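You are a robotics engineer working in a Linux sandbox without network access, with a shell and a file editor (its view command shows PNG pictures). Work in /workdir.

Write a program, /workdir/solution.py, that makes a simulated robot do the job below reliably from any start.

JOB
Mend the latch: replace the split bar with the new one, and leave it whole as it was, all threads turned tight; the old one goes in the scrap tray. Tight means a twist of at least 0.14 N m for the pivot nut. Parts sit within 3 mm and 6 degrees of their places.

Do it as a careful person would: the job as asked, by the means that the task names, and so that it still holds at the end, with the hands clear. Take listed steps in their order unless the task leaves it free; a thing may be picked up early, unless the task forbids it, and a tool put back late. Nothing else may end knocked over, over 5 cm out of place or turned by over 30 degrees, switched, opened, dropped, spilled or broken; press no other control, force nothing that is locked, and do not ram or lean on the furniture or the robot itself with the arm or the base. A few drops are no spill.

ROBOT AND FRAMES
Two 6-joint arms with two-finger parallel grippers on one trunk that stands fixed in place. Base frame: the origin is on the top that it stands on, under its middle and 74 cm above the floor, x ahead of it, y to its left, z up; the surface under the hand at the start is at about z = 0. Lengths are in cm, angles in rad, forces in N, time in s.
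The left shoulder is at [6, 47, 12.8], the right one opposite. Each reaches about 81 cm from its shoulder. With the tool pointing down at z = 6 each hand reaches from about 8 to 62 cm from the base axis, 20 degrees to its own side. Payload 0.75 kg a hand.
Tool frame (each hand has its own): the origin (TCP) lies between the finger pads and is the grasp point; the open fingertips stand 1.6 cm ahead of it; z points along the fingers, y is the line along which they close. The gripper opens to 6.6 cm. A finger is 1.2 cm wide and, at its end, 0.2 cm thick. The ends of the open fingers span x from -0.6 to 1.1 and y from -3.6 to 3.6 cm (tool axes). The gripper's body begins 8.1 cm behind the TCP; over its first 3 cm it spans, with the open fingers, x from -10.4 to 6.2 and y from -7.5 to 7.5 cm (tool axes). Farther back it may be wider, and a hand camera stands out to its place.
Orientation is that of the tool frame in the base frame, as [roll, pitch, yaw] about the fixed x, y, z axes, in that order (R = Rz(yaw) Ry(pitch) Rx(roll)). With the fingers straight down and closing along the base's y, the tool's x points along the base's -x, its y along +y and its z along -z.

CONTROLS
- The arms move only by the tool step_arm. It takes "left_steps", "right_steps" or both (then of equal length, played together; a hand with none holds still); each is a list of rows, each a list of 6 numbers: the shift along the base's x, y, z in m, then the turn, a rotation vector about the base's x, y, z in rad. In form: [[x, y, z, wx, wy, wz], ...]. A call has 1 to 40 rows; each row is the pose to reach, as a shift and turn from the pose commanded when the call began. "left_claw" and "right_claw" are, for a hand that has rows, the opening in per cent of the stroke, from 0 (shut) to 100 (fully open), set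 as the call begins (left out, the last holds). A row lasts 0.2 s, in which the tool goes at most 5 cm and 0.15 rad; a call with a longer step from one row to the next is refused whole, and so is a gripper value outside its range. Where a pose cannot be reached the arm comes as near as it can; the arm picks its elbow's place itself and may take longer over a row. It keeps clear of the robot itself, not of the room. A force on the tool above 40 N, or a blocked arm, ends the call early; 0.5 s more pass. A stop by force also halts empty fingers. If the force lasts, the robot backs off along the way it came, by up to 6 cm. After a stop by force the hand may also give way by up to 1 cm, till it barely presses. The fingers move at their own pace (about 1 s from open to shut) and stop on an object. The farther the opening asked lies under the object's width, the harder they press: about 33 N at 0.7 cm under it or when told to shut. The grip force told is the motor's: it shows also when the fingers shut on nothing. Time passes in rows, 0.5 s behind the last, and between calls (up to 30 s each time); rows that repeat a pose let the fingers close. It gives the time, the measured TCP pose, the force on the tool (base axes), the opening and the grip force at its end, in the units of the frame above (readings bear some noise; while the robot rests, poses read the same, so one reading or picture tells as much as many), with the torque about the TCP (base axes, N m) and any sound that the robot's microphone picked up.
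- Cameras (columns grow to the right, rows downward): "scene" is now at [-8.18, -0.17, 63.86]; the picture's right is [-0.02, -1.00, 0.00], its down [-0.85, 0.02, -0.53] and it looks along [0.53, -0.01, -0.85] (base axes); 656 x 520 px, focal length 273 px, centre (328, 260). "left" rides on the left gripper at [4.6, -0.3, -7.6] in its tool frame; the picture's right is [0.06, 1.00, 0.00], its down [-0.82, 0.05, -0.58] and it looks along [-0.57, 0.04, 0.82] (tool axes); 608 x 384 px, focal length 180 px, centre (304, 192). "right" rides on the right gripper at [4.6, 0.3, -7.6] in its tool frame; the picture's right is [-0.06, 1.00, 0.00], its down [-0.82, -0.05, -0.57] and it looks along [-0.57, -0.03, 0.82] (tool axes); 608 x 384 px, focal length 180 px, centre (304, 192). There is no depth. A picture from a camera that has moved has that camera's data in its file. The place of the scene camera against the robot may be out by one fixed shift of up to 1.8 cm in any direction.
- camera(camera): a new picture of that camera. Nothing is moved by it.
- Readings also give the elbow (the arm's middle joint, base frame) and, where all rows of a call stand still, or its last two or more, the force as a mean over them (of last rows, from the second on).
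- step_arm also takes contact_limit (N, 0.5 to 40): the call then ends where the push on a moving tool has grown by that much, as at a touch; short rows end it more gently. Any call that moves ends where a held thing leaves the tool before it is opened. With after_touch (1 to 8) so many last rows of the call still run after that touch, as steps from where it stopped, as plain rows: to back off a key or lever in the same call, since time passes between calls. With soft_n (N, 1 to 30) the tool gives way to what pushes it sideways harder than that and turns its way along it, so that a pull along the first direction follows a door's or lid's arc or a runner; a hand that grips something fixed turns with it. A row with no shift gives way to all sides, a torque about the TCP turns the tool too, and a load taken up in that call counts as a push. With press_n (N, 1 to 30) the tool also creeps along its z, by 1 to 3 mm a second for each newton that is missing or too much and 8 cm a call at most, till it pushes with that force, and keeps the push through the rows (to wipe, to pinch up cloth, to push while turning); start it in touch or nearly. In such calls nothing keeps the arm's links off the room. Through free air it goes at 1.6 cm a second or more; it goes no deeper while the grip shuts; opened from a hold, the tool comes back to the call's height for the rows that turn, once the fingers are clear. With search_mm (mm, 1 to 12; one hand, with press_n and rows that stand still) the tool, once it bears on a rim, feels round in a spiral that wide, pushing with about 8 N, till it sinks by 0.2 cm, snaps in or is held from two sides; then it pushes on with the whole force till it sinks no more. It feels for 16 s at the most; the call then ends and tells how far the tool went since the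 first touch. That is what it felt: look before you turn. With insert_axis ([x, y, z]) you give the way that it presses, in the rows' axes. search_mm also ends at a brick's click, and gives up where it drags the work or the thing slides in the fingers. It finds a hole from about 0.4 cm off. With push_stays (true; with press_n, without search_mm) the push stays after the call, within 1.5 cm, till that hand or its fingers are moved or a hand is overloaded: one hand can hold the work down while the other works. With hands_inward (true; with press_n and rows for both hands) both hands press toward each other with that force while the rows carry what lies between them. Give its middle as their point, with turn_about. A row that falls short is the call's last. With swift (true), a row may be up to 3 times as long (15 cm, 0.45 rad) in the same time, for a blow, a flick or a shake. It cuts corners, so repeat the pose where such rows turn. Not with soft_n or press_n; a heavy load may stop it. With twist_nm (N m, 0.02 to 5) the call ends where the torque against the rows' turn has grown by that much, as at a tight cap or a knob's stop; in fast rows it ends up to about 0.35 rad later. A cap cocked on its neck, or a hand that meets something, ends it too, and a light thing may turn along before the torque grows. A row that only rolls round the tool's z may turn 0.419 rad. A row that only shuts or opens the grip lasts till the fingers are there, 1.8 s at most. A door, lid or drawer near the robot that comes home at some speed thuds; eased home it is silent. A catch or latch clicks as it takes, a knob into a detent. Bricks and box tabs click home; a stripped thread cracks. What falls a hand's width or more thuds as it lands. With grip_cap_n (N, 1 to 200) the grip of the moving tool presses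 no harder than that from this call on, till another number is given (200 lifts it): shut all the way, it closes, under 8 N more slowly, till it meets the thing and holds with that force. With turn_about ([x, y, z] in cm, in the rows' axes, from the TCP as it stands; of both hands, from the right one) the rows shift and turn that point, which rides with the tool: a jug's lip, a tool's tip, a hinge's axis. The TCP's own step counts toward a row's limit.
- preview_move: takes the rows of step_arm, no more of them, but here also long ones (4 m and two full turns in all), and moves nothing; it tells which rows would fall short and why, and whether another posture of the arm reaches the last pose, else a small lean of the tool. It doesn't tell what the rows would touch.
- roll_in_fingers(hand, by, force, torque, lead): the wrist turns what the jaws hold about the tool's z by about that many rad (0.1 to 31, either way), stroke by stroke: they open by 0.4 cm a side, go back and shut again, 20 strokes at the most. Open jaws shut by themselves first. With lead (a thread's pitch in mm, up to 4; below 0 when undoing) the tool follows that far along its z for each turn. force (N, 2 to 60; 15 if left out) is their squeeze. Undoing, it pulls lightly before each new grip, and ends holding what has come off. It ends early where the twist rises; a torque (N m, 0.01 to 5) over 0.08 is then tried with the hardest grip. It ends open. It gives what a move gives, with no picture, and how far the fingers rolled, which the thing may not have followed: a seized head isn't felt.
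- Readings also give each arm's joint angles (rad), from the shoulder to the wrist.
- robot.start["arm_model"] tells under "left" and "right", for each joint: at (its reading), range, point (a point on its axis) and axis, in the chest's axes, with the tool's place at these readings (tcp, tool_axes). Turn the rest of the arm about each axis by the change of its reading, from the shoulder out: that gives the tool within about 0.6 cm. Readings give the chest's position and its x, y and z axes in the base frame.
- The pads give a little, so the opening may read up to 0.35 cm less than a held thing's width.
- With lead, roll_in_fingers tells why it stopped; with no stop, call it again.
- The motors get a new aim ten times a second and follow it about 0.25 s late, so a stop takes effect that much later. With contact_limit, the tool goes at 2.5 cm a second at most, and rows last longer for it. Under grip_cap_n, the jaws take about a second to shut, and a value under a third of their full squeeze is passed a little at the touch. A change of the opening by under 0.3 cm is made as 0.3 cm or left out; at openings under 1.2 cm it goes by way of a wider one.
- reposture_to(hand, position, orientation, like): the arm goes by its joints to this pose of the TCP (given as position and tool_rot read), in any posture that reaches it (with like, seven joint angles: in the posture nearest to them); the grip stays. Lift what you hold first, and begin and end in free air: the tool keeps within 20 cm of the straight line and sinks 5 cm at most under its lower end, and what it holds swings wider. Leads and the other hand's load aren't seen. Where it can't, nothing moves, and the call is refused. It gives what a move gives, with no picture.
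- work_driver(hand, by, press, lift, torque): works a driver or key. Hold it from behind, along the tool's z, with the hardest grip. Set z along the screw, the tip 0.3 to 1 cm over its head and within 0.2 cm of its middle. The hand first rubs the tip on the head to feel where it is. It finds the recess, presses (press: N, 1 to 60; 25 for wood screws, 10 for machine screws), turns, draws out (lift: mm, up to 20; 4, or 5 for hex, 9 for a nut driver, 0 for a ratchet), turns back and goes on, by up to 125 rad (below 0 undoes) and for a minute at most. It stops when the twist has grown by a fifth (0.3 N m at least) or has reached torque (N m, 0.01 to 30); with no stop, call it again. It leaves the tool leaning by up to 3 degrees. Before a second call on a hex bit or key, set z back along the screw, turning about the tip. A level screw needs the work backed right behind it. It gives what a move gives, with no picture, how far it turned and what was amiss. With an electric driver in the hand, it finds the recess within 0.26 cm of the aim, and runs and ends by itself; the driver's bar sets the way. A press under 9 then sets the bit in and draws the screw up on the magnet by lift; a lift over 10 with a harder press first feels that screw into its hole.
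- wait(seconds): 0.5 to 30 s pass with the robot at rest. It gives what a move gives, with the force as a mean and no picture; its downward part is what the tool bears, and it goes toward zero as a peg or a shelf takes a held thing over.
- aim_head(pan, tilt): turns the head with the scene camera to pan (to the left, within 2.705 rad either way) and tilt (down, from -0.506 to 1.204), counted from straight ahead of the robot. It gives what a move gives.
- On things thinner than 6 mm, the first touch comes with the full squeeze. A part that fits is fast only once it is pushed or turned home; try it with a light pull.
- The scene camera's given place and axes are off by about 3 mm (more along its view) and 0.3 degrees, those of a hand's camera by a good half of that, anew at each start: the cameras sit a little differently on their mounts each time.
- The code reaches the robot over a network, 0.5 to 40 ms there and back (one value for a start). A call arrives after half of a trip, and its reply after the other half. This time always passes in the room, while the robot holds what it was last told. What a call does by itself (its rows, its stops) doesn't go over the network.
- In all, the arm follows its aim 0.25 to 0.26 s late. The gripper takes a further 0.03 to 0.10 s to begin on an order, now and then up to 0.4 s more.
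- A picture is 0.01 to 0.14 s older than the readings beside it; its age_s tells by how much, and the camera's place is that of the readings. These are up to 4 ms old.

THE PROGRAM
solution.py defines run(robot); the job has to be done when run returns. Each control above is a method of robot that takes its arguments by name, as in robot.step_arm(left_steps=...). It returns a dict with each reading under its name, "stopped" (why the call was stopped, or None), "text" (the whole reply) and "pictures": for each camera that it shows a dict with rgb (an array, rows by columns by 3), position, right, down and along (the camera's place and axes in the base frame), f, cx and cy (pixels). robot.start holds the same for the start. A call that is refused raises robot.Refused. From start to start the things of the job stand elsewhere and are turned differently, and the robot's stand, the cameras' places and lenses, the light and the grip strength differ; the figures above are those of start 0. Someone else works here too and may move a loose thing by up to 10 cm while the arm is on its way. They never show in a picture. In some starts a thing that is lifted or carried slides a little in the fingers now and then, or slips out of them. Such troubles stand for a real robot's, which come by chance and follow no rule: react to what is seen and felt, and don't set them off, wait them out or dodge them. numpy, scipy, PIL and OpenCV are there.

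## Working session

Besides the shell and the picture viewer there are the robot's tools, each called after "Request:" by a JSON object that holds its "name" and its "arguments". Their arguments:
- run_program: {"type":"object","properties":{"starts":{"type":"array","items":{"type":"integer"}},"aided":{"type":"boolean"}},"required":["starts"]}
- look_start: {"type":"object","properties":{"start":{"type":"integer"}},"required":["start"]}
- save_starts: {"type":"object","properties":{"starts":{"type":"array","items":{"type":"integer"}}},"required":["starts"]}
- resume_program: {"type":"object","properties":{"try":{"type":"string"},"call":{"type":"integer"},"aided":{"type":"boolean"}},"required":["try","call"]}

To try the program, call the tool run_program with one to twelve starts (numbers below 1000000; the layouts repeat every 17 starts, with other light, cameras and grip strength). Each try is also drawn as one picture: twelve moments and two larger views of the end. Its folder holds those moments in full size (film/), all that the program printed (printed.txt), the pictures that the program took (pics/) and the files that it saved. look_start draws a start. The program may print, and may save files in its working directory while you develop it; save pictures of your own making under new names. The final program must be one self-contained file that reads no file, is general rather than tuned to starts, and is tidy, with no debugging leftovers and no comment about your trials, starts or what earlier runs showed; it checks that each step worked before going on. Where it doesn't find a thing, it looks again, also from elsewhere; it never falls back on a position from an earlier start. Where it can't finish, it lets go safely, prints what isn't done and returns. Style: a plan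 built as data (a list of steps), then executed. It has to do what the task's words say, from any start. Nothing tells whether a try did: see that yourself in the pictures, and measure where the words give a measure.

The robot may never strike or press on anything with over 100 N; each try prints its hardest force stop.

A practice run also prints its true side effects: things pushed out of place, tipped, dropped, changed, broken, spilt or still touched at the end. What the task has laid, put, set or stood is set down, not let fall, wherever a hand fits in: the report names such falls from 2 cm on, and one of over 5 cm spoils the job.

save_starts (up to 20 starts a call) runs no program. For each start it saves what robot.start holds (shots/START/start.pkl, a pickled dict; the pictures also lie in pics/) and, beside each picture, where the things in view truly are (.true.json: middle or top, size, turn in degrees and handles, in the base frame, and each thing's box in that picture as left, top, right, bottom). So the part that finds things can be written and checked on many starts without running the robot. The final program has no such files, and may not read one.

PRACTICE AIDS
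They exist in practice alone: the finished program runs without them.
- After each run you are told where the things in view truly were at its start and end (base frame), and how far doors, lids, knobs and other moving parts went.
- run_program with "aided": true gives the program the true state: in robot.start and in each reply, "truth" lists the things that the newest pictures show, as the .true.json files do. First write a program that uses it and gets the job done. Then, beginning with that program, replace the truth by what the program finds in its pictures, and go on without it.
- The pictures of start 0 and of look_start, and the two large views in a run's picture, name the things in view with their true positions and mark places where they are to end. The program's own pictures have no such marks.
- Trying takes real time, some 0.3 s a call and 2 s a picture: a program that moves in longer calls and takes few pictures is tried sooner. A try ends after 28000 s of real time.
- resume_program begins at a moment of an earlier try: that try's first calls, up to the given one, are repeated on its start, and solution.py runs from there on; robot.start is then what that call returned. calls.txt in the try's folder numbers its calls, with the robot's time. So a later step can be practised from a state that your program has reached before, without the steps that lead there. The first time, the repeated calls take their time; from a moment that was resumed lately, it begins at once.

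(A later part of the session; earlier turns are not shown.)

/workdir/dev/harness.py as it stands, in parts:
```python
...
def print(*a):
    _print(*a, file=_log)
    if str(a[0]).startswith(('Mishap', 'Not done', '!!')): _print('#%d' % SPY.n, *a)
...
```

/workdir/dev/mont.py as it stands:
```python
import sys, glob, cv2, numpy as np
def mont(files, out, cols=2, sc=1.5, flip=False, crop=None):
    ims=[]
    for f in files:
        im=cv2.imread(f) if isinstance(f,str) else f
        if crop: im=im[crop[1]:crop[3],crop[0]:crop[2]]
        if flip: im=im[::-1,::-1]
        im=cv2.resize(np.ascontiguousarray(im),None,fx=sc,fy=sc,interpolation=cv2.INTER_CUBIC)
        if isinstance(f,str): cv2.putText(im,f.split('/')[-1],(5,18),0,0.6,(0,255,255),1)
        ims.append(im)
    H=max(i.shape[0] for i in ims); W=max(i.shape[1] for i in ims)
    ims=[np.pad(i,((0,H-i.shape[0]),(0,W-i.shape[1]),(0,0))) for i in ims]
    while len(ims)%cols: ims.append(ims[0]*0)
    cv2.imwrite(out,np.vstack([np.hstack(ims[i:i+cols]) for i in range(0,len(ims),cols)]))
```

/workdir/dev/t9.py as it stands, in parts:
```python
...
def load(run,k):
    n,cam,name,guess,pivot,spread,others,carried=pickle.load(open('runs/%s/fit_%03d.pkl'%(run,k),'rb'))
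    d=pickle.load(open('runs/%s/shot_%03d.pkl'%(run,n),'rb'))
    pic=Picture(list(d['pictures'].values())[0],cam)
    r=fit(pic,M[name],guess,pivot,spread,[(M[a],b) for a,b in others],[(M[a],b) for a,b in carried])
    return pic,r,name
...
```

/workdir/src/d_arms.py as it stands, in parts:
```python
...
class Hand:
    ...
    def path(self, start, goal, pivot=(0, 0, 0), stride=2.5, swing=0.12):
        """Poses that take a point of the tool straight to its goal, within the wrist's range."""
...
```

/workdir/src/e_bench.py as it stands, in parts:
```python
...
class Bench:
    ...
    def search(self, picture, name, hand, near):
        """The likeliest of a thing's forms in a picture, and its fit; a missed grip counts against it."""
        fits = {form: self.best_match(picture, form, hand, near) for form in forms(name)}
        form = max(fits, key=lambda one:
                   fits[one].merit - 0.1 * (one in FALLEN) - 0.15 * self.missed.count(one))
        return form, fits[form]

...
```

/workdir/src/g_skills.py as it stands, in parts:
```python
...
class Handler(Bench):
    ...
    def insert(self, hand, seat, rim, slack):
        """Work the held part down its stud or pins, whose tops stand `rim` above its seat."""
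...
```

```bash
cd /workdir && python3 dev/l.py 036_start1 203 240 "new bar" 210 | cut -c1-210 | awk 'NR<=95'
```

```text
#203 camera left new bar[24.0,12.8,2.0] y-90.0 t0
   fit466 new bar sup 0.83 ext 120 at [22.91 11.87 -0.01] yaw -0.2 tilt 0.5
   fit467 new bar sup 0.84 ext 120 at [22.87 11.89 0.03] yaw -0.2 tilt 1.6
#204 l t404 8x[-0.26 12.77 0.49 0 0.04 0.01] {claw: 65.15} p [23.19,23.34,8.73] r [3.133,0.053,1.601] F [0.1,-0.3,2.9] w 4.33
#205 camera left new bar[24.0,12.8,2.0] y-90.0 t0
   fit469 new bar sup 0.94 ext 101 at [22.91 11.97 -0.] yaw -0.0 tilt 0.3
#206 l t406 3x[0.09 0.48 -3.32 0.02 -0.01 0.01] p [23.17,24.01,5.27] r [3.129,0.026,1.601] F [0.3,-1.1,2.9] w 4.33
#207 l t407 2x[0.18 -0.79 0.31 -0.02 -0.01 -0.01] p [23.26,23.85,5.14] r [3.127,0.03,1.604] F [-3.2,4.1,0.0] w 4.33
#208 l t408 2x[0.12 -0.21 0.26 0 0 -0.01] p [23.42,23.59,5.36] r [3.129,0.033,1.599] F [-2.8,4.0,-0.2] w 4.33
#209 camera left new bar[24.0,12.8,2.0] y-90.0 t0
   fit471 new bar sup 0.97 ext 114 at [22.89 11.95 -0.02] yaw -0.0 tilt 0.3
#210 l t411 10x[-0.32 0.61 -4.84 0.01 0 0.] {'contact_limit': 12} p [23.46,23.55,1.65] r [3.124,0.035,1.593] F [-1.4,0.5,0.6] w 4.33 ["stopped in row 10 : the force on the tool changed by as much as was asked
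#211 l t412 1x[0 0 0 0 0 0.] {claw: 0.0} p [23.46,23.6,1.65] r [3.124,0.033,1.592] F [-0.5,0.6,2.0] w 2.74
#212 l t416 13x[0.18 -0.23 7.67 -0.01 -0.01 0.] {'contact_limit': 20} p [23.51,23.48,8.66] r [3.129,0.028,1.59] F [0.5,-0.6,-5.3] w 2.74
#213 camera left new bar[24.0,12.6,9.0] y-90.0 t0
   fit473 new bar sup 0.97 ext 112 at [22.91 11.76 6.81] yaw 0.0 tilt 0.5
#214 l t420 11x[14.04 -6.54 -0.47 0.01 0.01 0.09] p [37.8,18.51,7.91] r [3.134,-0.005,1.683] F [-9.7,17.4,-0.8] w 2.92 ['heard: pop']
#215 camera left new bar[37.1,7.8,7.3] y-95.0 t5
   fit474 board sup 0.77 ext 121 at [36.96 17.24 -0.09] yaw -0.4 tilt 0.3
   fit475 board sup 0.77 ext 122 at [36.96 17.24 -0.09] yaw -0.4 tilt 0.4
   fit476 new bar sup 0.16 ext 22 at [37.97 6.86 7.23] yaw 4.8 tilt 5.1
   fit477 new bar sup 0.15 ext 18 at [38.07 7.09 5.33] yaw 5.3 tilt 5.4
Mishap: the new bar is not in sight
#216 l t422 3x[-0.02 0.02 1.44 -0.01 -0.01 0.] {'contact_limit': 20} p [37.91,18.42,8.49] r [3.136,-0.01,1.682] F [-3.5,10.3,-3.8] w 2.92
#217 camera left new bar[37.3,7.8,7.6] y-95.0 t6
   fit478 board sup 0.76 ext 117 at [36.73 17.16 -0.02] yaw -0.2 tilt 0.1
   fit479 board sup 0.76 ext 117 at [36.73 17.16 -0.02] yaw -0.2 tilt 0.1
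   fit480 new bar sup 0.17 ext 24 at [38.16 6.81 8.26] yaw 5.1 tilt 7.2
   fit481 new bar sup 0.95 ext 94 at [36.11 7.02 5.56] yaw -4.5 tilt 6.0
#218 l t424 2x[0.11 0.6 0.09 -0.1 -0.01 0.] {'contact_limit': 20} p [38.09,18.47,8.98] r [3.133,0.093,1.677] F [4.2,2.5,-1.3] w 2.92
#219 camera left new bar[37.4,7.7,7.9] y-95.0 t8
   fit483 new bar sup 0.94 ext 85 at [36.21 7.02 5.79] yaw -4.6 tilt 6.9
#220 l t425 3x[-0.01 0.22 -0.13 -0.12 -0.01 -0.] {'contact_limit': 20} p [37.88,18.74,8.79] r [3.14,0.21,1.676] F [3.8,3.7,-0.5] w 2.92
#221 camera left new bar[37.3,7.7,7.7] y-94.0 t8
   fit485 new bar sup 0.93 ext 80 at [36.14 6.99 5.64] yaw -3.8 tilt 6.3
#222 l t427 2x[-0.13 0.27 0.04 -0.1 -0.02 0.] {'contact_limit': 20} p [37.6,18.92,8.71] r [3.128,0.318,1.672] F [4.1,4.3,-0.1] w 2.89
Mishap: the new bar does not come free
#223 camera left new bar[37.2,7.7,7.7] y-93.0 t8
   fit486 board sup 0.69 ext 121 at [36.79 17.56 0.07] yaw -0.0 tilt 0.2
   fit487 board sup 0.71 ext 123 at [36.81 17.56 0.08] yaw -0.1 tilt 0.3
   fit488 new bar sup 0.87 ext 68 at [36.07 6.61 5.52] yaw -2.9 tilt 6.3
#224 l t429 2x[-0.2 0.34 0.1 -0.1 -0.02 0.] {'contact_limit': 20} p [37.25,19.11,9.01] r [3.117,0.428,1.67] F [2.4,4.9,-0.5] w 2.89
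#225 camera left new bar[37.1,7.7,7.8] y-92.0 t9
   fit489 board sup 0.77 ext 123 at [36.81 16.98 0.01] yaw 0.1 tilt 0.5
   fit490 board sup 0.77 ext 123 at [36.81 16.98 0.01] yaw 0.1 tilt 0.5
   fit491 new bar sup 0.81 ext 61 at [35.94 6.86 5.76] yaw -1.8 tilt 6.6
   fit492 new bar sup 0.86 ext 65 at [35.94 6.86 5.75] yaw -1.7 tilt 6.9
#226 l t431 3x[-0.27 0.32 -0.11 -0.11 -0.03 0.] {'contact_limit': 20} p [37.03,19.38,8.87] r [3.094,0.543,1.663] F [3.8,5.5,-0.5] w 2.85
#227 camera left new bar[37.0,7.7,7.8] y-91.0 t8
   fit494 new bar sup 0.79 ext 55 at [35.92 6.83 5.62] yaw -0.9 tilt 6.7
   fit495 new bar sup 0.82 ext 57 at [35.93 6.82 5.6] yaw -0.7 tilt 6.9
#228 l t432 3x[-0.24 0.34 -0.08 -0.11 -0.02 0.] {'contact_limit': 20} p [36.87,19.62,8.91] r [3.084,0.662,1.667] F [2.8,6.3,-0.6] w 2.85
Mishap: the new bar does not come free
#229 camera left new bar[36.9,7.6,7.9] y-90.0 t8
   fit497 new bar sup 0.84 ext 47 at [35.9 6.79 5.77] yaw -0.1 tilt 7.2
   fit498 new bar sup 0.84 ext 48 at [35.89 6.74 5.76] yaw -0.0 tilt 7.2
#230 l t434 3x[-0.34 0.36 -1.09 -0.11 0 0.] {'contact_limit': 20} p [36.73,19.86,8.66] r [3.072,0.78,1.669] F [-1.1,9.5,2.8] w 2.85
#231 camera left new bar[36.9,7.6,7.9] y-90.0 t7
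   fit500 new bar sup 0.79 ext 42 at [35.9 6.76 5.85] yaw 0.4 tilt 6.8
   fit501 new bar sup 0.81 ext 43 at [35.9 6.63 5.83] yaw 0.5 tilt 6.8
#232 l t436 3x[-0.26 0.29 -0.52 -0.11 -0.01 0.] {'contact_limit': 20} p [36.45,20.09,8.21] r [3.082,0.894,1.684] F [-1.5,9.0,3.7] w 2.81
#233 camera left new bar[36.8,7.7,7.8] y-89.0 t7
   fit503 new bar sup 0.78 ext 28 at [35.79 6.69 5.7] yaw 1.0 tilt 6.8
   fit504 new bar sup 0.84 ext 30 at [35.75 6.44 5.68] yaw 1.0 tilt 6.7
#234 l t438 3x[-0.24 0.25 -0.33 -0.11 -0.01 0.] {'contact_limit': 20} p [36.24,20.19,7.86] r [3.093,1.009,1.688] F [-0.7,6.9,3.2] w 2.81
#235 l t440 18x[0.32 -0.17 -7.98 0 0 -0.01] {'contact_limit': 10} p [36.4,20.39,5.49] r [3.108,1.026,1.709] F [-0.8,1.8,1.7] w 2.85 ["stopped in row 8 : the force on the tool changed by as much as was asked
#236 l t441 1x[0 0 0 0 0 0.] {claw: 65.15} p [36.5,20.38,5.53] r [3.11,1.028,1.716] F [0.2,0.2,1.1] w 4.33
#237 l t442 4x[0.17 -0.09 5.81 -0.01 -0.02 0.] p [36.53,20.47,10.47] r [3.105,1.019,1.712] F [0.1,0.9,-4.3] w 4.33
#238 l t446 17x[-0.32 -12.65 8.27 0.91 0.47 0.48] {claw: 100.0} p [36.57,7.76,19.28] r [-3.133,0.01,2.239] F [-5.7,8.2,-3.2] w 6.59
#239 camera left new bar[34.8,8.1,3.6] y-87.0 t90
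   fit506 new bar sup 0.44 ext 8 at [34.89 7.28 -0.03] yaw 0.4 tilt 0.1
   fit507 new bar sup 0.39 ext 76 at [35.57 8.39 4.03] yaw 2.6 tilt 5.1
   fit508 new bar sup 0.34 ext 6 at [34.98 6.98 0.02] yaw 179.7 tilt 0.2
   fit509 new bar sup 0.43 ext 77 at [35.57 8.51 4.06] yaw -177.4 tilt 4.9
   fit510 new bar sup 0.24 ext 4 at [35.59 1.43 -0.06] yaw 6.2 tilt 0.2
   fit511 new bar sup 0.47 ext 71 at [35.82 2.66 4.03] yaw 2.4 tilt 7.3
   fit512 new bar sup 0.38 ext 5 at [35.29 0.82 0.01] yaw -174.3 tilt 0.2
   fit513 new bar sup 0.41 ext 72 at [35.8 3.54 3.75] yaw -177.6 tilt 7.0
   fit514 new bar sup 0.32 ext 6 at [35.14 14.87 0.03] yaw 179.8 tilt 0.2
   fit515 new bar sup 0.42 ext 73 at [35.32 13.77 4.44] yaw -177.5 tilt 5.0
   fit516 new bar sup 0.23 ext 5 at [35.39 14.78 0.02] yaw 0.1 tilt 0.1
   fit517 new bar sup 0.39 ext 72 at [35.31 13.97 4.44] yaw 2.5 tilt 4.9
   fit518 new bar sup 0.47 ext 57 at [35.96 -0.21 4.17] yaw 2.6 tilt 7.2
   fit519 new bar sup 0.44 ext 80 at [35.76 4.59 3.67] yaw 2.5 tilt 7.1
#240 l t454 10x[-12.09 28.97 6.03 -0.04 0.02 0.94] p [24.71,36.25,26.09] r [-3.094,0.016,-3.115] F [3.3,-2.4,2.0] w 6.59
```

```bash
cd /workdir && grep -E "^#(12[0-9]|13[0-9]|14[0-9]|20[0-9]|21[0-5]) camera" runs/036_start1/log.txt | sed -E 's/(split bar|tray|nut)\[[^]]*\] y\S+ t\S+//g' | cut -c1-140; python3 - <<'E'
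import cv2, sys
sys.path.insert(0,'dev')
from mont import mont
ims=[cv2.imread('runs/036_start1/fit_%03d.jpg'%k) for k in (473,474,498,507)]
mont(ims,'v/a.png',2,0.8)
E
```

```text
#123 camera left new bar[14.8, 13.3, 2.0] y68.0 t0 staple[38.1, 2.2, 6.1] y-90.0 t0   
#130 camera left new bar[14.8, 13.3, 2.0] y68.0 t0 staple[36.0, 3.4, 4.5] y-116.0 t13   
#132 camera left new bar[14.8, 13.3, 2.0] y68.0 t0 staple[36.0, 3.4, 4.5] y-116.0 t13   
#136 camera left new bar[14.8, 13.3, 2.0] y68.0 t0 staple[36.0, 3.4, 4.5] y-116.0 t13   
#140 camera left new bar[14.8, 13.3, 2.0] y68.0 t0 staple[36.0, 3.6, 6.3] y-115.0 t12   
#142 camera left new bar[14.8, 13.3, 2.0] y68.0 t0 staple[36.2, 3.4, 7.4] y-115.0 t3   
#144 camera left new bar[14.8, 13.3, 2.0] y68.0 t0 staple[32.3, 4.8, 6.8] y-180.0 t3   
#148 camera left new bar[14.8, 13.3, 2.0] y68.0 t0 staple[32.1, 5.0, 3.6] y180.0 t0   
#203 camera left new bar[24.0, 12.8, 2.0] y-90.0 t0 staple[32.1, 5.0, 3.6] y180.0 t0   
#205 camera left new bar[24.0, 12.8, 2.0] y-90.0 t0 staple[32.1, 5.0, 3.6] y180.0 t0   
#209 camera left new bar[24.0, 12.8, 2.0] y-90.0 t0 staple[32.1, 5.0, 3.6] y180.0 t0   
#213 camera left new bar[24.0, 12.6, 9.0] y-90.0 t0 staple[32.1, 5.0, 3.6] y180.0 t0   
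#215 camera left new bar[37.1, 7.8, 7.3] y-95.0 t5 staple[32.1, 5.0, 3.6] y180.0 t0   
```

View /workdir/v/a.png

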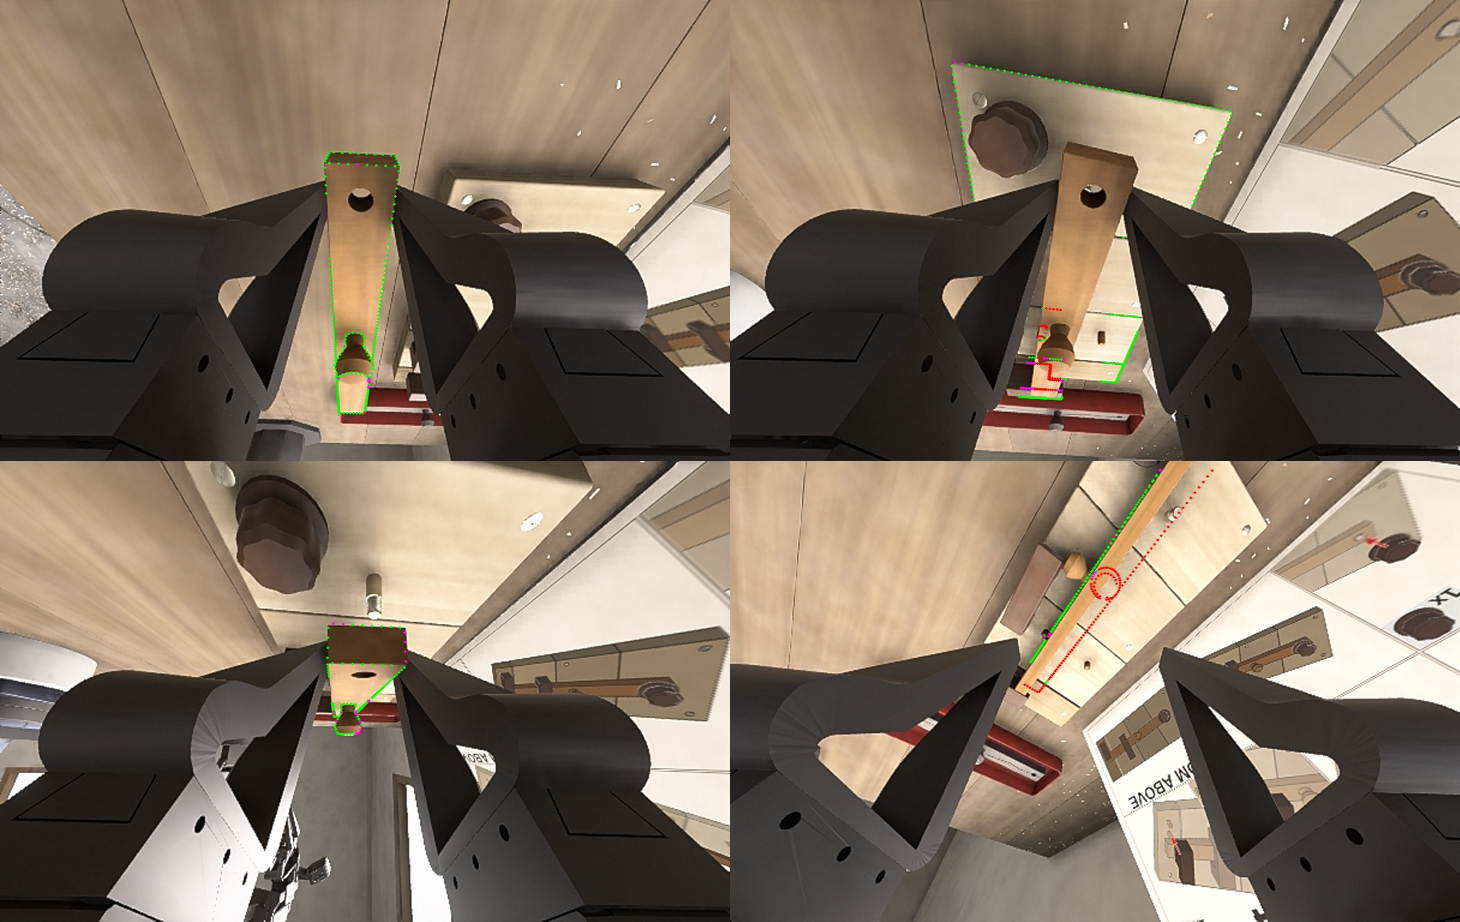

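```bash
cd /workdir && cat > dev/tilts.py <<'E'
import re, glob, sys
import numpy as np
rows=[]; n=0; slips=0
for f in sorted(glob.glob('runs/0[2-9]*/log.txt')):
    if f<'runs/023': continue
    last={}; lines=open(f).read().split('\n'); prev=''
    for l in lines:
        if 'pop' in l and 'heard' in l: 
            m=re.search(r' w (\S+)',l)
            if float(m.group(1))>2.6: print('POP',f[5:-8],l[:150])
        if 'bar slipped' in l: print('SLIP',f[5:-8],prev[:8],l[:60]); slips+=1; last['slip']=1
        if l.startswith('#'):
            if ' camera ' in l:
                for nm,x,y,z,yaw,t in re.findall(r'(new bar|split bar)\[([-\d.]+), ([-\d.]+), ([-\d.]+)\] y(\S+) t(\d+)',l):
                    c=np.array([x,y,z],float); t=int(t)
                    if nm in last and last[nm][0][2]>7.5 and c[2]>5.5 and np.hypot(*(c-last[nm][0])[:2])>4:
                        n+=1; rows.append((t,last[nm][1],c[2]-last[nm][0][2],f[5:-8],l.split()[0],nm))
                    if c[2]<5 and t>25 and (nm not in last or last[nm][1]<=25): print('TIPPED',f[5:-8],l.split()[0],nm,c,t)
                    last[nm]=(c,t)
            prev=l
print(n,'carries',slips,'slips'); print(np.bincount([r[0] for r in rows]))
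for r in sorted(rows,key=lambda r:r[2])[:12]: print(r)
E
python3 dev/tilts.py
```

```text
SLIP 024_start8 #123 r t Mishap: the old bar slipped out of the right hand
SLIP 028_start13 #165 l t Mishap: the new bar slipped out of the left hand
SLIP 028_start24 #160 l t Mishap: the new bar slipped out of the left hand
POP 028_start24 #174 l t343 5x[ 0.25 -0.32  3.52 -0.02 -0.02 -0.  ] {'contact_limit': 20} p [35.62, 17.94, 7.95] r [-3.141, -0.047, 1.771] F [0.5, -0.3, -4.7] T [0.06
SLIP 030_start44 #151 r t Mishap: the old bar slipped out of the right hand
POP 036_start1 #214 l t420 11x[14.04 -6.54 -0.47  0.01  0.01  0.09]  p [37.8, 18.51, 7.91] r [3.134, -0.005, 1.683] F [-9.7, 17.4, -0.8] T [-0.14, 0.02, -0.76] w 2.9
TIPPED 036_start1 #239 new bar [34.8  8.1  3.6] 90
179 carries 4 slips
[ 8 82 55 19  9  3  2  1]
(5, 0, np.float64(-1.7000000000000002), '036_start1', '#215', 'new bar')
(2, 0, np.float64(-1.3999999999999995), '035_start6', '#189', 'new bar')
(2, 0, np.float64(-1.0999999999999996), '030_start45', '#157', 'new bar')
(2, 0, np.float64(-1.0000000000000009), '035_start8', '#200', 'new bar')
(2, 0, np.float64(-1.0), '028_start15', '#168', 'new bar')
(1, 1, np.float64(-1.0), '036_start15', '#211', 'new bar')
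(2, 0, np.float64(-0.9000000000000004), '030_start32', '#223', 'new bar')
(1, 1, np.float64(-0.9000000000000004), '030_start37', '#148', 'new bar')
(2, 1, np.float64(-0.9000000000000004), '033_start15', '#223', 'new bar')
(1, 0, np.float64(-0.7999999999999989), '033_start6', '#186', 'new bar')
(1, 1, np.float64(-0.6999999999999993), '035_start3', '#216', 'new bar')
(2, 0, np.float64(-0.6000000000000014), '024_start15', '#149', 'new bar')
```

```bash
cd /workdir && python3 dev/l.py 028_start24 158 178 "new bar" 170 | grep -v "   fit" | cut -c1-170; tail -3 runs/028_start24/printed.txt | cut -c1-300; grep -c . runs/028_start24/calls.txt; python3 - <<'E'
import pickle,glob
for f in sorted(glob.glob('/workdir/runs/028_start24/shot_*.pkl'))[-60::6]:
    d=pickle.load(open(f,'rb')); print(f[-7:-4],[(t['centre'],t['yaw'],t['tilt']) for t in d['truth'] if 'keeper' in t['name']])
E
grep -h "heard" runs/0[23]*/log.txt | grep -oE "heard: [^]']*" | sort | uniq -c | sort -rn
```

```text
#158 camera left new bar[22.0,10.7,11.6] y93.0 t4
#159 l t303 28x[11.79 18.7 -1.27 -0.23 -0.14 -2.88] p [33.87,17.97,11.9] r [-3.042,-0.025,1.922] F [-7.5,4.2,-2.3] w 2.75
#160 l t305 3x[4.04 0.04 -1.05 -0.04 -0.03 -0.22] p [38.02,17.8,10.77] r [-3.058,0.033,1.695] F [0.2,-0.2,0.5] w 0.0 ['stopped in row 3 : the held thing left the tool
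Mishap: the new bar slipped out of the left hand
#161 l t306 1x[0 0 0 0 0 0.] {claw: 65.15} p [38.02,17.8,10.77] r [-3.058,0.033,1.695] F [1.8,-1.1,0.4] w 4.35
#162 l t308 2x[-0.02 0.09 2.77 -0.01 -0.02 0.01] p [37.91,17.96,12.72] r [-3.056,0.026,1.7] F [-0.3,-0.5,-4.9] w 4.35
#163 l t310 8x[-1.22 -9.48 8.07 0.05 0.05 0.56] {claw: 100.0} p [37.04,8.53,21.69] r [-3.062,-0.024,2.262] F [-6.4,9.2,-4.9] w 6.6
#164 camera left new bar[37.6,6.4,5.5] y-82.0 t11
#165 l t319 11x[-12.13 28.58 3.4 0.06 -0.01 0.93] p [24.86,36.8,25.63] r [-3.121,-0.022,-3.093] F [3.3,-2.5,2.5] w 6.6
#166 aim_head t320 {'pan': 0.0,'tilt': 1.0} p [24.81,-35.04,25.69] r [3.077,-0.028,3.056] F [0.2,0.6,-0.3] w 4.32
#167 camera scene new bar[37.6,6.4,5.5] y-82.0 t11
#168 l t330 16x[11.6 -19.29 -13.11 -0.03 -0.03 -1.5] {claw: 65.15} p [36.19,17.98,12.0] r [-3.098,0.006,1.708] F [-5.2,4.8,-0.7] w 4.28
#169 camera left new bar[37.6,6.4,5.5] y-82.0 t11
#170 l t336 2x[-0.48 0.14 -2.58 0.01 -0.02 0.07] p [36.02,17.8,10.04] r [-3.119,0.007,1.765] F [2.0,0.5,3.4] w 4.28
#171 camera left new bar[37.6,6.4,5.5] y-82.0 t11
#172 l t339 3x[-0.22 0.05 -4.04 0.05 -0.02 0.] {'contact_limit': 12} p [35.85,17.85,5.98] r [3.136,-0.037,1.773] F [0.8,-0.8,2.8] w 4.28
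#173 l t340 1x[0 0 0 0 0 0.] {claw: 0.0} p [36.55,18.05,5.97] r [3.117,-0.028,1.775] F [5.1,1.0,1.6] w 2.75
#174 l t343 5x[0.25 -0.32 3.52 -0.02 -0.02 -0.] {'contact_limit': 20} p [35.62,17.94,7.95] r [-3.141,-0.047,1.771] F [0.5,-0.3,-4.7] w 2.75 ['heard: pop']
#175 camera left new bar[37.3,6.4,6.7] y-82.0 t9
#176 l t345 3x[-0.38 0.57 0.1 -0.15 -0.01 0.] {'contact_limit': 20} p [35.39,18.08,8.52] r [-3.129,0.113,1.77] F [5.1,-5.1,-2.6] w 2.75
#177 l t347 4x[2.62 -0.53 -0.51 0.01 0.01 -0.04] p [37.75,17.76,8.32] r [-3.126,0.115,1.73] F [-5.9,3.6,-1.8] w 2.75
#178 camera left new bar[38.9,6.0,6.8] y-84.0 t10
#353 Mishap: the staple is not where it was
#380 Mishap: the staple is not where it was
#380 Not done press the staple back on
380
180 [([35.0, -6.6, 3.7], -90.0, 0)]
209 [([35.0, -6.6, 3.7], -90.0, 0)]
233 [([34.9, -6.6, 3.7], -90.0, 0)]
265 [([34.9, -6.6, 3.7], -90.0, 0)]
279 [([34.9, -6.6, 3.7], -90.0, 0)]
294 [([34.9, -6.6, 3.7], -90.0, 0)]
309 [([34.9, -6.6, 3.7], -90.0, 0)]
325 [([34.9, -6.6, 3.7], -90.0, 0)]
347 [([34.9, -6.6, 3.7], -90.0, 0)]
366 [([34.9, -6.6, 3.7], -90.0, 0)]
     69 heard: pop
     54 heard: snap
```

```bash
cd /workdir && sed -i 's/^for r in sorted(rows,key=lambda r:r\[2\]).*/for r in sorted(rows,key=lambda r:-r[0])[:16]: print(r[0],r[1],round(r[2],1),*r[3:])/' dev/tilts.py && python3 dev/tilts.py | tail -16; python3 dev/l.py 036_start1 189 213 "new bar" 170 | grep -v "   fit" | cut -c1-170 | head -16
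```

```text
7 1 0.8 030_start40 #133 split bar
6 3 -0.5 030_start44 #172 split bar
6 1 0.9 035_start6 #170 split bar
5 0 1.4 024_start14 #161 new bar
5 0 0.1 029_start35 #116 split bar
5 0 -1.7 036_start1 #215 new bar
4 1 1.5 024_start10 #142 new bar
4 0 0.1 024_start15 #114 split bar
4 0 1.8 024_start16 #120 split bar
4 0 1.2 024_start19 #125 split bar
4 0 0.8 028_start15 #147 split bar
4 1 1.9 029_start33 #126 split bar
4 1 2.8 030_start41 #141 split bar
4 1 2.8 030_start46 #141 split bar
4 1 1.6 030_start50 #128 split bar
3 0 1.4 028_start16 #134 split bar
#189 l t373 2x[0.25 0.05 -2.82 0 0.03 0.01] p [14.49,13.85,5.16] r [3.136,-0.052,-1.918] F [-0.2,-1.1,1.6] w 4.25
#190 l t374 2x[-0.31 -0.36 0.34 0 0 -0.02] p [14.44,14.02,5.01] r [3.128,-0.04,-1.923] F [-0.1,1.9,0.0] w 4.25
#191 l t375 2x[-0.02 -0.58 1.03 -0.03 -0.01 0.] p [14.49,13.49,5.45] r [3.134,-0.056,-1.923] F [0.7,-1.5,-2.5] w 4.25
#192 camera left new bar[14.8,13.3,2.0] y68.0 t0
#193 l t381 10x[0.01 0.66 -5.51 0.04 0 0.] {'contact_limit': 12} p [14.44,13.54,1.72] r [3.138,-0.046,-1.93] F [-0.4,-0.7,1.3] w 4.25 ["stopped in row 9 : the force on th
#194 l t382 1x[0 0 0 0 0 0.] {claw: 0.0} p [14.4,13.53,1.72] r [3.136,-0.047,-1.931] F [-0.5,0.2,1.0] w 2.74
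#195 l t386 13x[0.1 -0.18 7.55 -0.01 -0.01 0.01] {'contact_limit': 20} p [14.4,13.61,8.5] r [3.129,-0.036,-1.928] F [0.5,0.2,-4.3] w 2.74
#196 camera left new bar[14.7,13.5,8.8] y69.0 t1
#197 l t394 32x[9.43 -2.25 -0.31 0.02 -0.15 -2.77] p [23.74,11.21,8.76] r [3.135,0.011,1.593] F [-3.8,5.4,-1.5] w 2.74
#198 camera left new bar[24.3,12.7,9.1] y-89.0 t2
#199 l t396 3x[-0.57 0.25 -4.67 0 -0.02 -0.] p [23.35,11.16,4.78] r [3.11,0.03,1.59] F [0.1,-1.0,2.0] w 2.74
#200 l t399 9x[0.11 0.24 -4.09 0 0 -0.] {'contact_limit': 8} p [23.44,11.27,1.73] r [3.109,0.025,1.586] F [-0.1,1.4,0.3] w 2.74 ["stopped in row 8 : the force on the tool
#201 l t400 1x[0 0 0 0 0 0.] {claw: 65.15} p [23.44,11.27,1.73] r [3.109,0.025,1.586] F [0.2,0.3,0.0] w 4.33
#202 l t401 4x[0.09 -0.25 5.63 -0.01 -0.01 -0.] p [23.51,11.07,6.52] r [3.11,0.019,1.59] F [0.6,0.7,-3.8] w 4.33
#203 camera left new bar[24.0,12.8,2.0] y-90.0 t0
#204 l t404 8x[-0.26 12.77 0.49 0 0.04 0.01] {claw: 65.15} p [23.19,23.34,8.73] r [3.133,0.053,1.601] F [0.1,-0.3,2.9] w 4.33
```

```bash
cd /workdir && python3 dev/l.py 036_start3 124 136 nut 330 | grep -v "^   fit" | cut -c1-300; python3 - <<'E'
import pickle,glob
for f in sorted(glob.glob('/workdir/runs/036_start3/shot_*.pkl'))[-4:]:
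    d=pickle.load(open(f,'rb')); print(f[-7:-4],d['left_joint angles'])
E
```

```text
#124 camera left nut[16.3,3.2,8.9] y97.0 t94
#125 l t313 34x[2.33 -3.96 -1.35 1.43 -0.22 2.43] p [19.35,-1.0,10.04] r [-3.115,-0.148,2.707] F [-2.1,9.1,-1.7] w 2.99
#126 l t317 17x[-0.17 1.28 -0.47 -0.14 0.58 1.35] p [19.6,0.27,8.94] r [3.138,-0.667,-2.156] F [4.4,-5.5,-2.3] w 2.99
!! nut went [16.3 3.2 8.9] -> [19. -0.3 7.6] tilt 5
#127 camera left nut[19.0,-0.3,7.6] y-104.0 t5
#128 l t318 3x[-0.02 0.06 -4.28 0 0.02 -0.01] p [19.24,0.09,5.87] r [3.136,-0.691,-2.163] F [0.2,-1.3,2.3] w 2.99
#129 l t319 2x[0.35 0.25 -0.63 0.01 0.01 -0.] p [19.61,0.46,5.1] r [3.131,-0.687,-2.161] F [-0.6,-0.7,1.8] w 2.99
#130 l t322 9x[-0.04 0.02 -3.94 0 0 -0.] {'contact_limit': 8} p [19.59,0.3,2.62] r [3.133,-0.7,-2.166] F [-1.0,0.4,-0.2] w 2.99 ["stopped in row 8 : the force on the tool changed by as much as was asked
#131 l t323 1x[0 0 0 0 0 0.] {claw: 84.84} p [19.59,0.37,2.6] r [3.133,-0.696,-2.169] F [-0.8,0.6,0.0] w 5.6
#132 l t324 4x[0.14 -0.24 5.73 -0.02 -0.01 0.] p [19.73,0.29,7.3] r [3.133,-0.695,-2.162] F [0.5,-0.3,-3.6] w 5.6
#133 l t328 27x[17.68 -2.3 3.39 -0.05 -0.86 -1.93] {claw: 81.81} p [30.22,-1.27,10.99] r [-3.117,-0.325,2.904] F [2.8,-4.1,0.0] w 5.31 ['left hand out of reach,approached as far as the arm can: row 16 (row 16: the arm is stretched; short by 0.5 cm and 0.052 rad)']
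Mishap: the left hand did not get through
#134 l t329 13x[7.35 -0.66 2. -0.21 -0.3 -0.8] {claw: 81.81} p [30.23,-1.15,11.5] r [-3.119,-0.311,2.866] F [-1.5,3.9,0.6] w 5.31 ['left hand out of reach,approached as far as the arm can: row 2 (row 2: the arm is stretched; short by 0.4 cm and 0.052 rad)']
Mishap: the left hand did not get through
#135 l t330 13x[7.28 -0.61 -0.02 -0.18 -0.27 -0.77] {claw: 81.81} p [30.31,-1.13,11.05] r [-3.126,-0.296,2.824] F [-1.0,2.2,1.4] w 5.31 ['left hand out of reach,approached as far as the arm can: row 2 (row 2: the arm is stretched; short by 0.6 cm and 0.052 rad)']
Mishap: the left hand did not get through
#136 l t331 12x[7.37 -0.91 0.92 -0.2 -0.26 -0.73] {claw: 81.81} p [30.41,-1.15,9.6] r [-3.137,-0.297,2.779] F [-0.6,1.8,-2.8] w 5.31 ['left hand out of reach,approached as far as the arm can: row 2 (row 2: the arm is stretched; short by 0.6 cm and 0.052 rad)']
Mishap: the left hand did not get through
116 [1.035, 0.709, 0.0, 1.246, 0.703, 1.744, -2.281]
120 [1.023, 0.771, 0.0, 1.223, 0.745, 1.735, -2.285]
124 [1.023, 0.703, 0.0, 1.199, 0.759, 1.805, -2.227]
127 [1.059, 0.337, 0.0, 1.738, 0.785, 0.897, 1.588]
```

```bash
cd /workdir && for r in runs/0{24,25,26,27,28,29,30,33,34,35,36}_*; do [ -f $r/log.txt ] && grep -q "ALL DONE" $r/printed.txt && echo "$(grep -oE "heard: [^]']*" $r/log.txt | sed 's/heard: //' | tr '\n' ' ')"; done | sort | uniq -c; grep -h "heard" runs/03[0-6]*/log.txt | grep -v "^#[0-9]* [lr] " | head -3; grep -l "pop" runs/031*/calls.txt | head -2; head -3 runs/031_start51/calls.txt | cut -c1-200
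```

```text
      3 
     54 pop snap 
1 2.4 s step_arm
2 4.3 s step_arm
3 5.4 s aim_head
```

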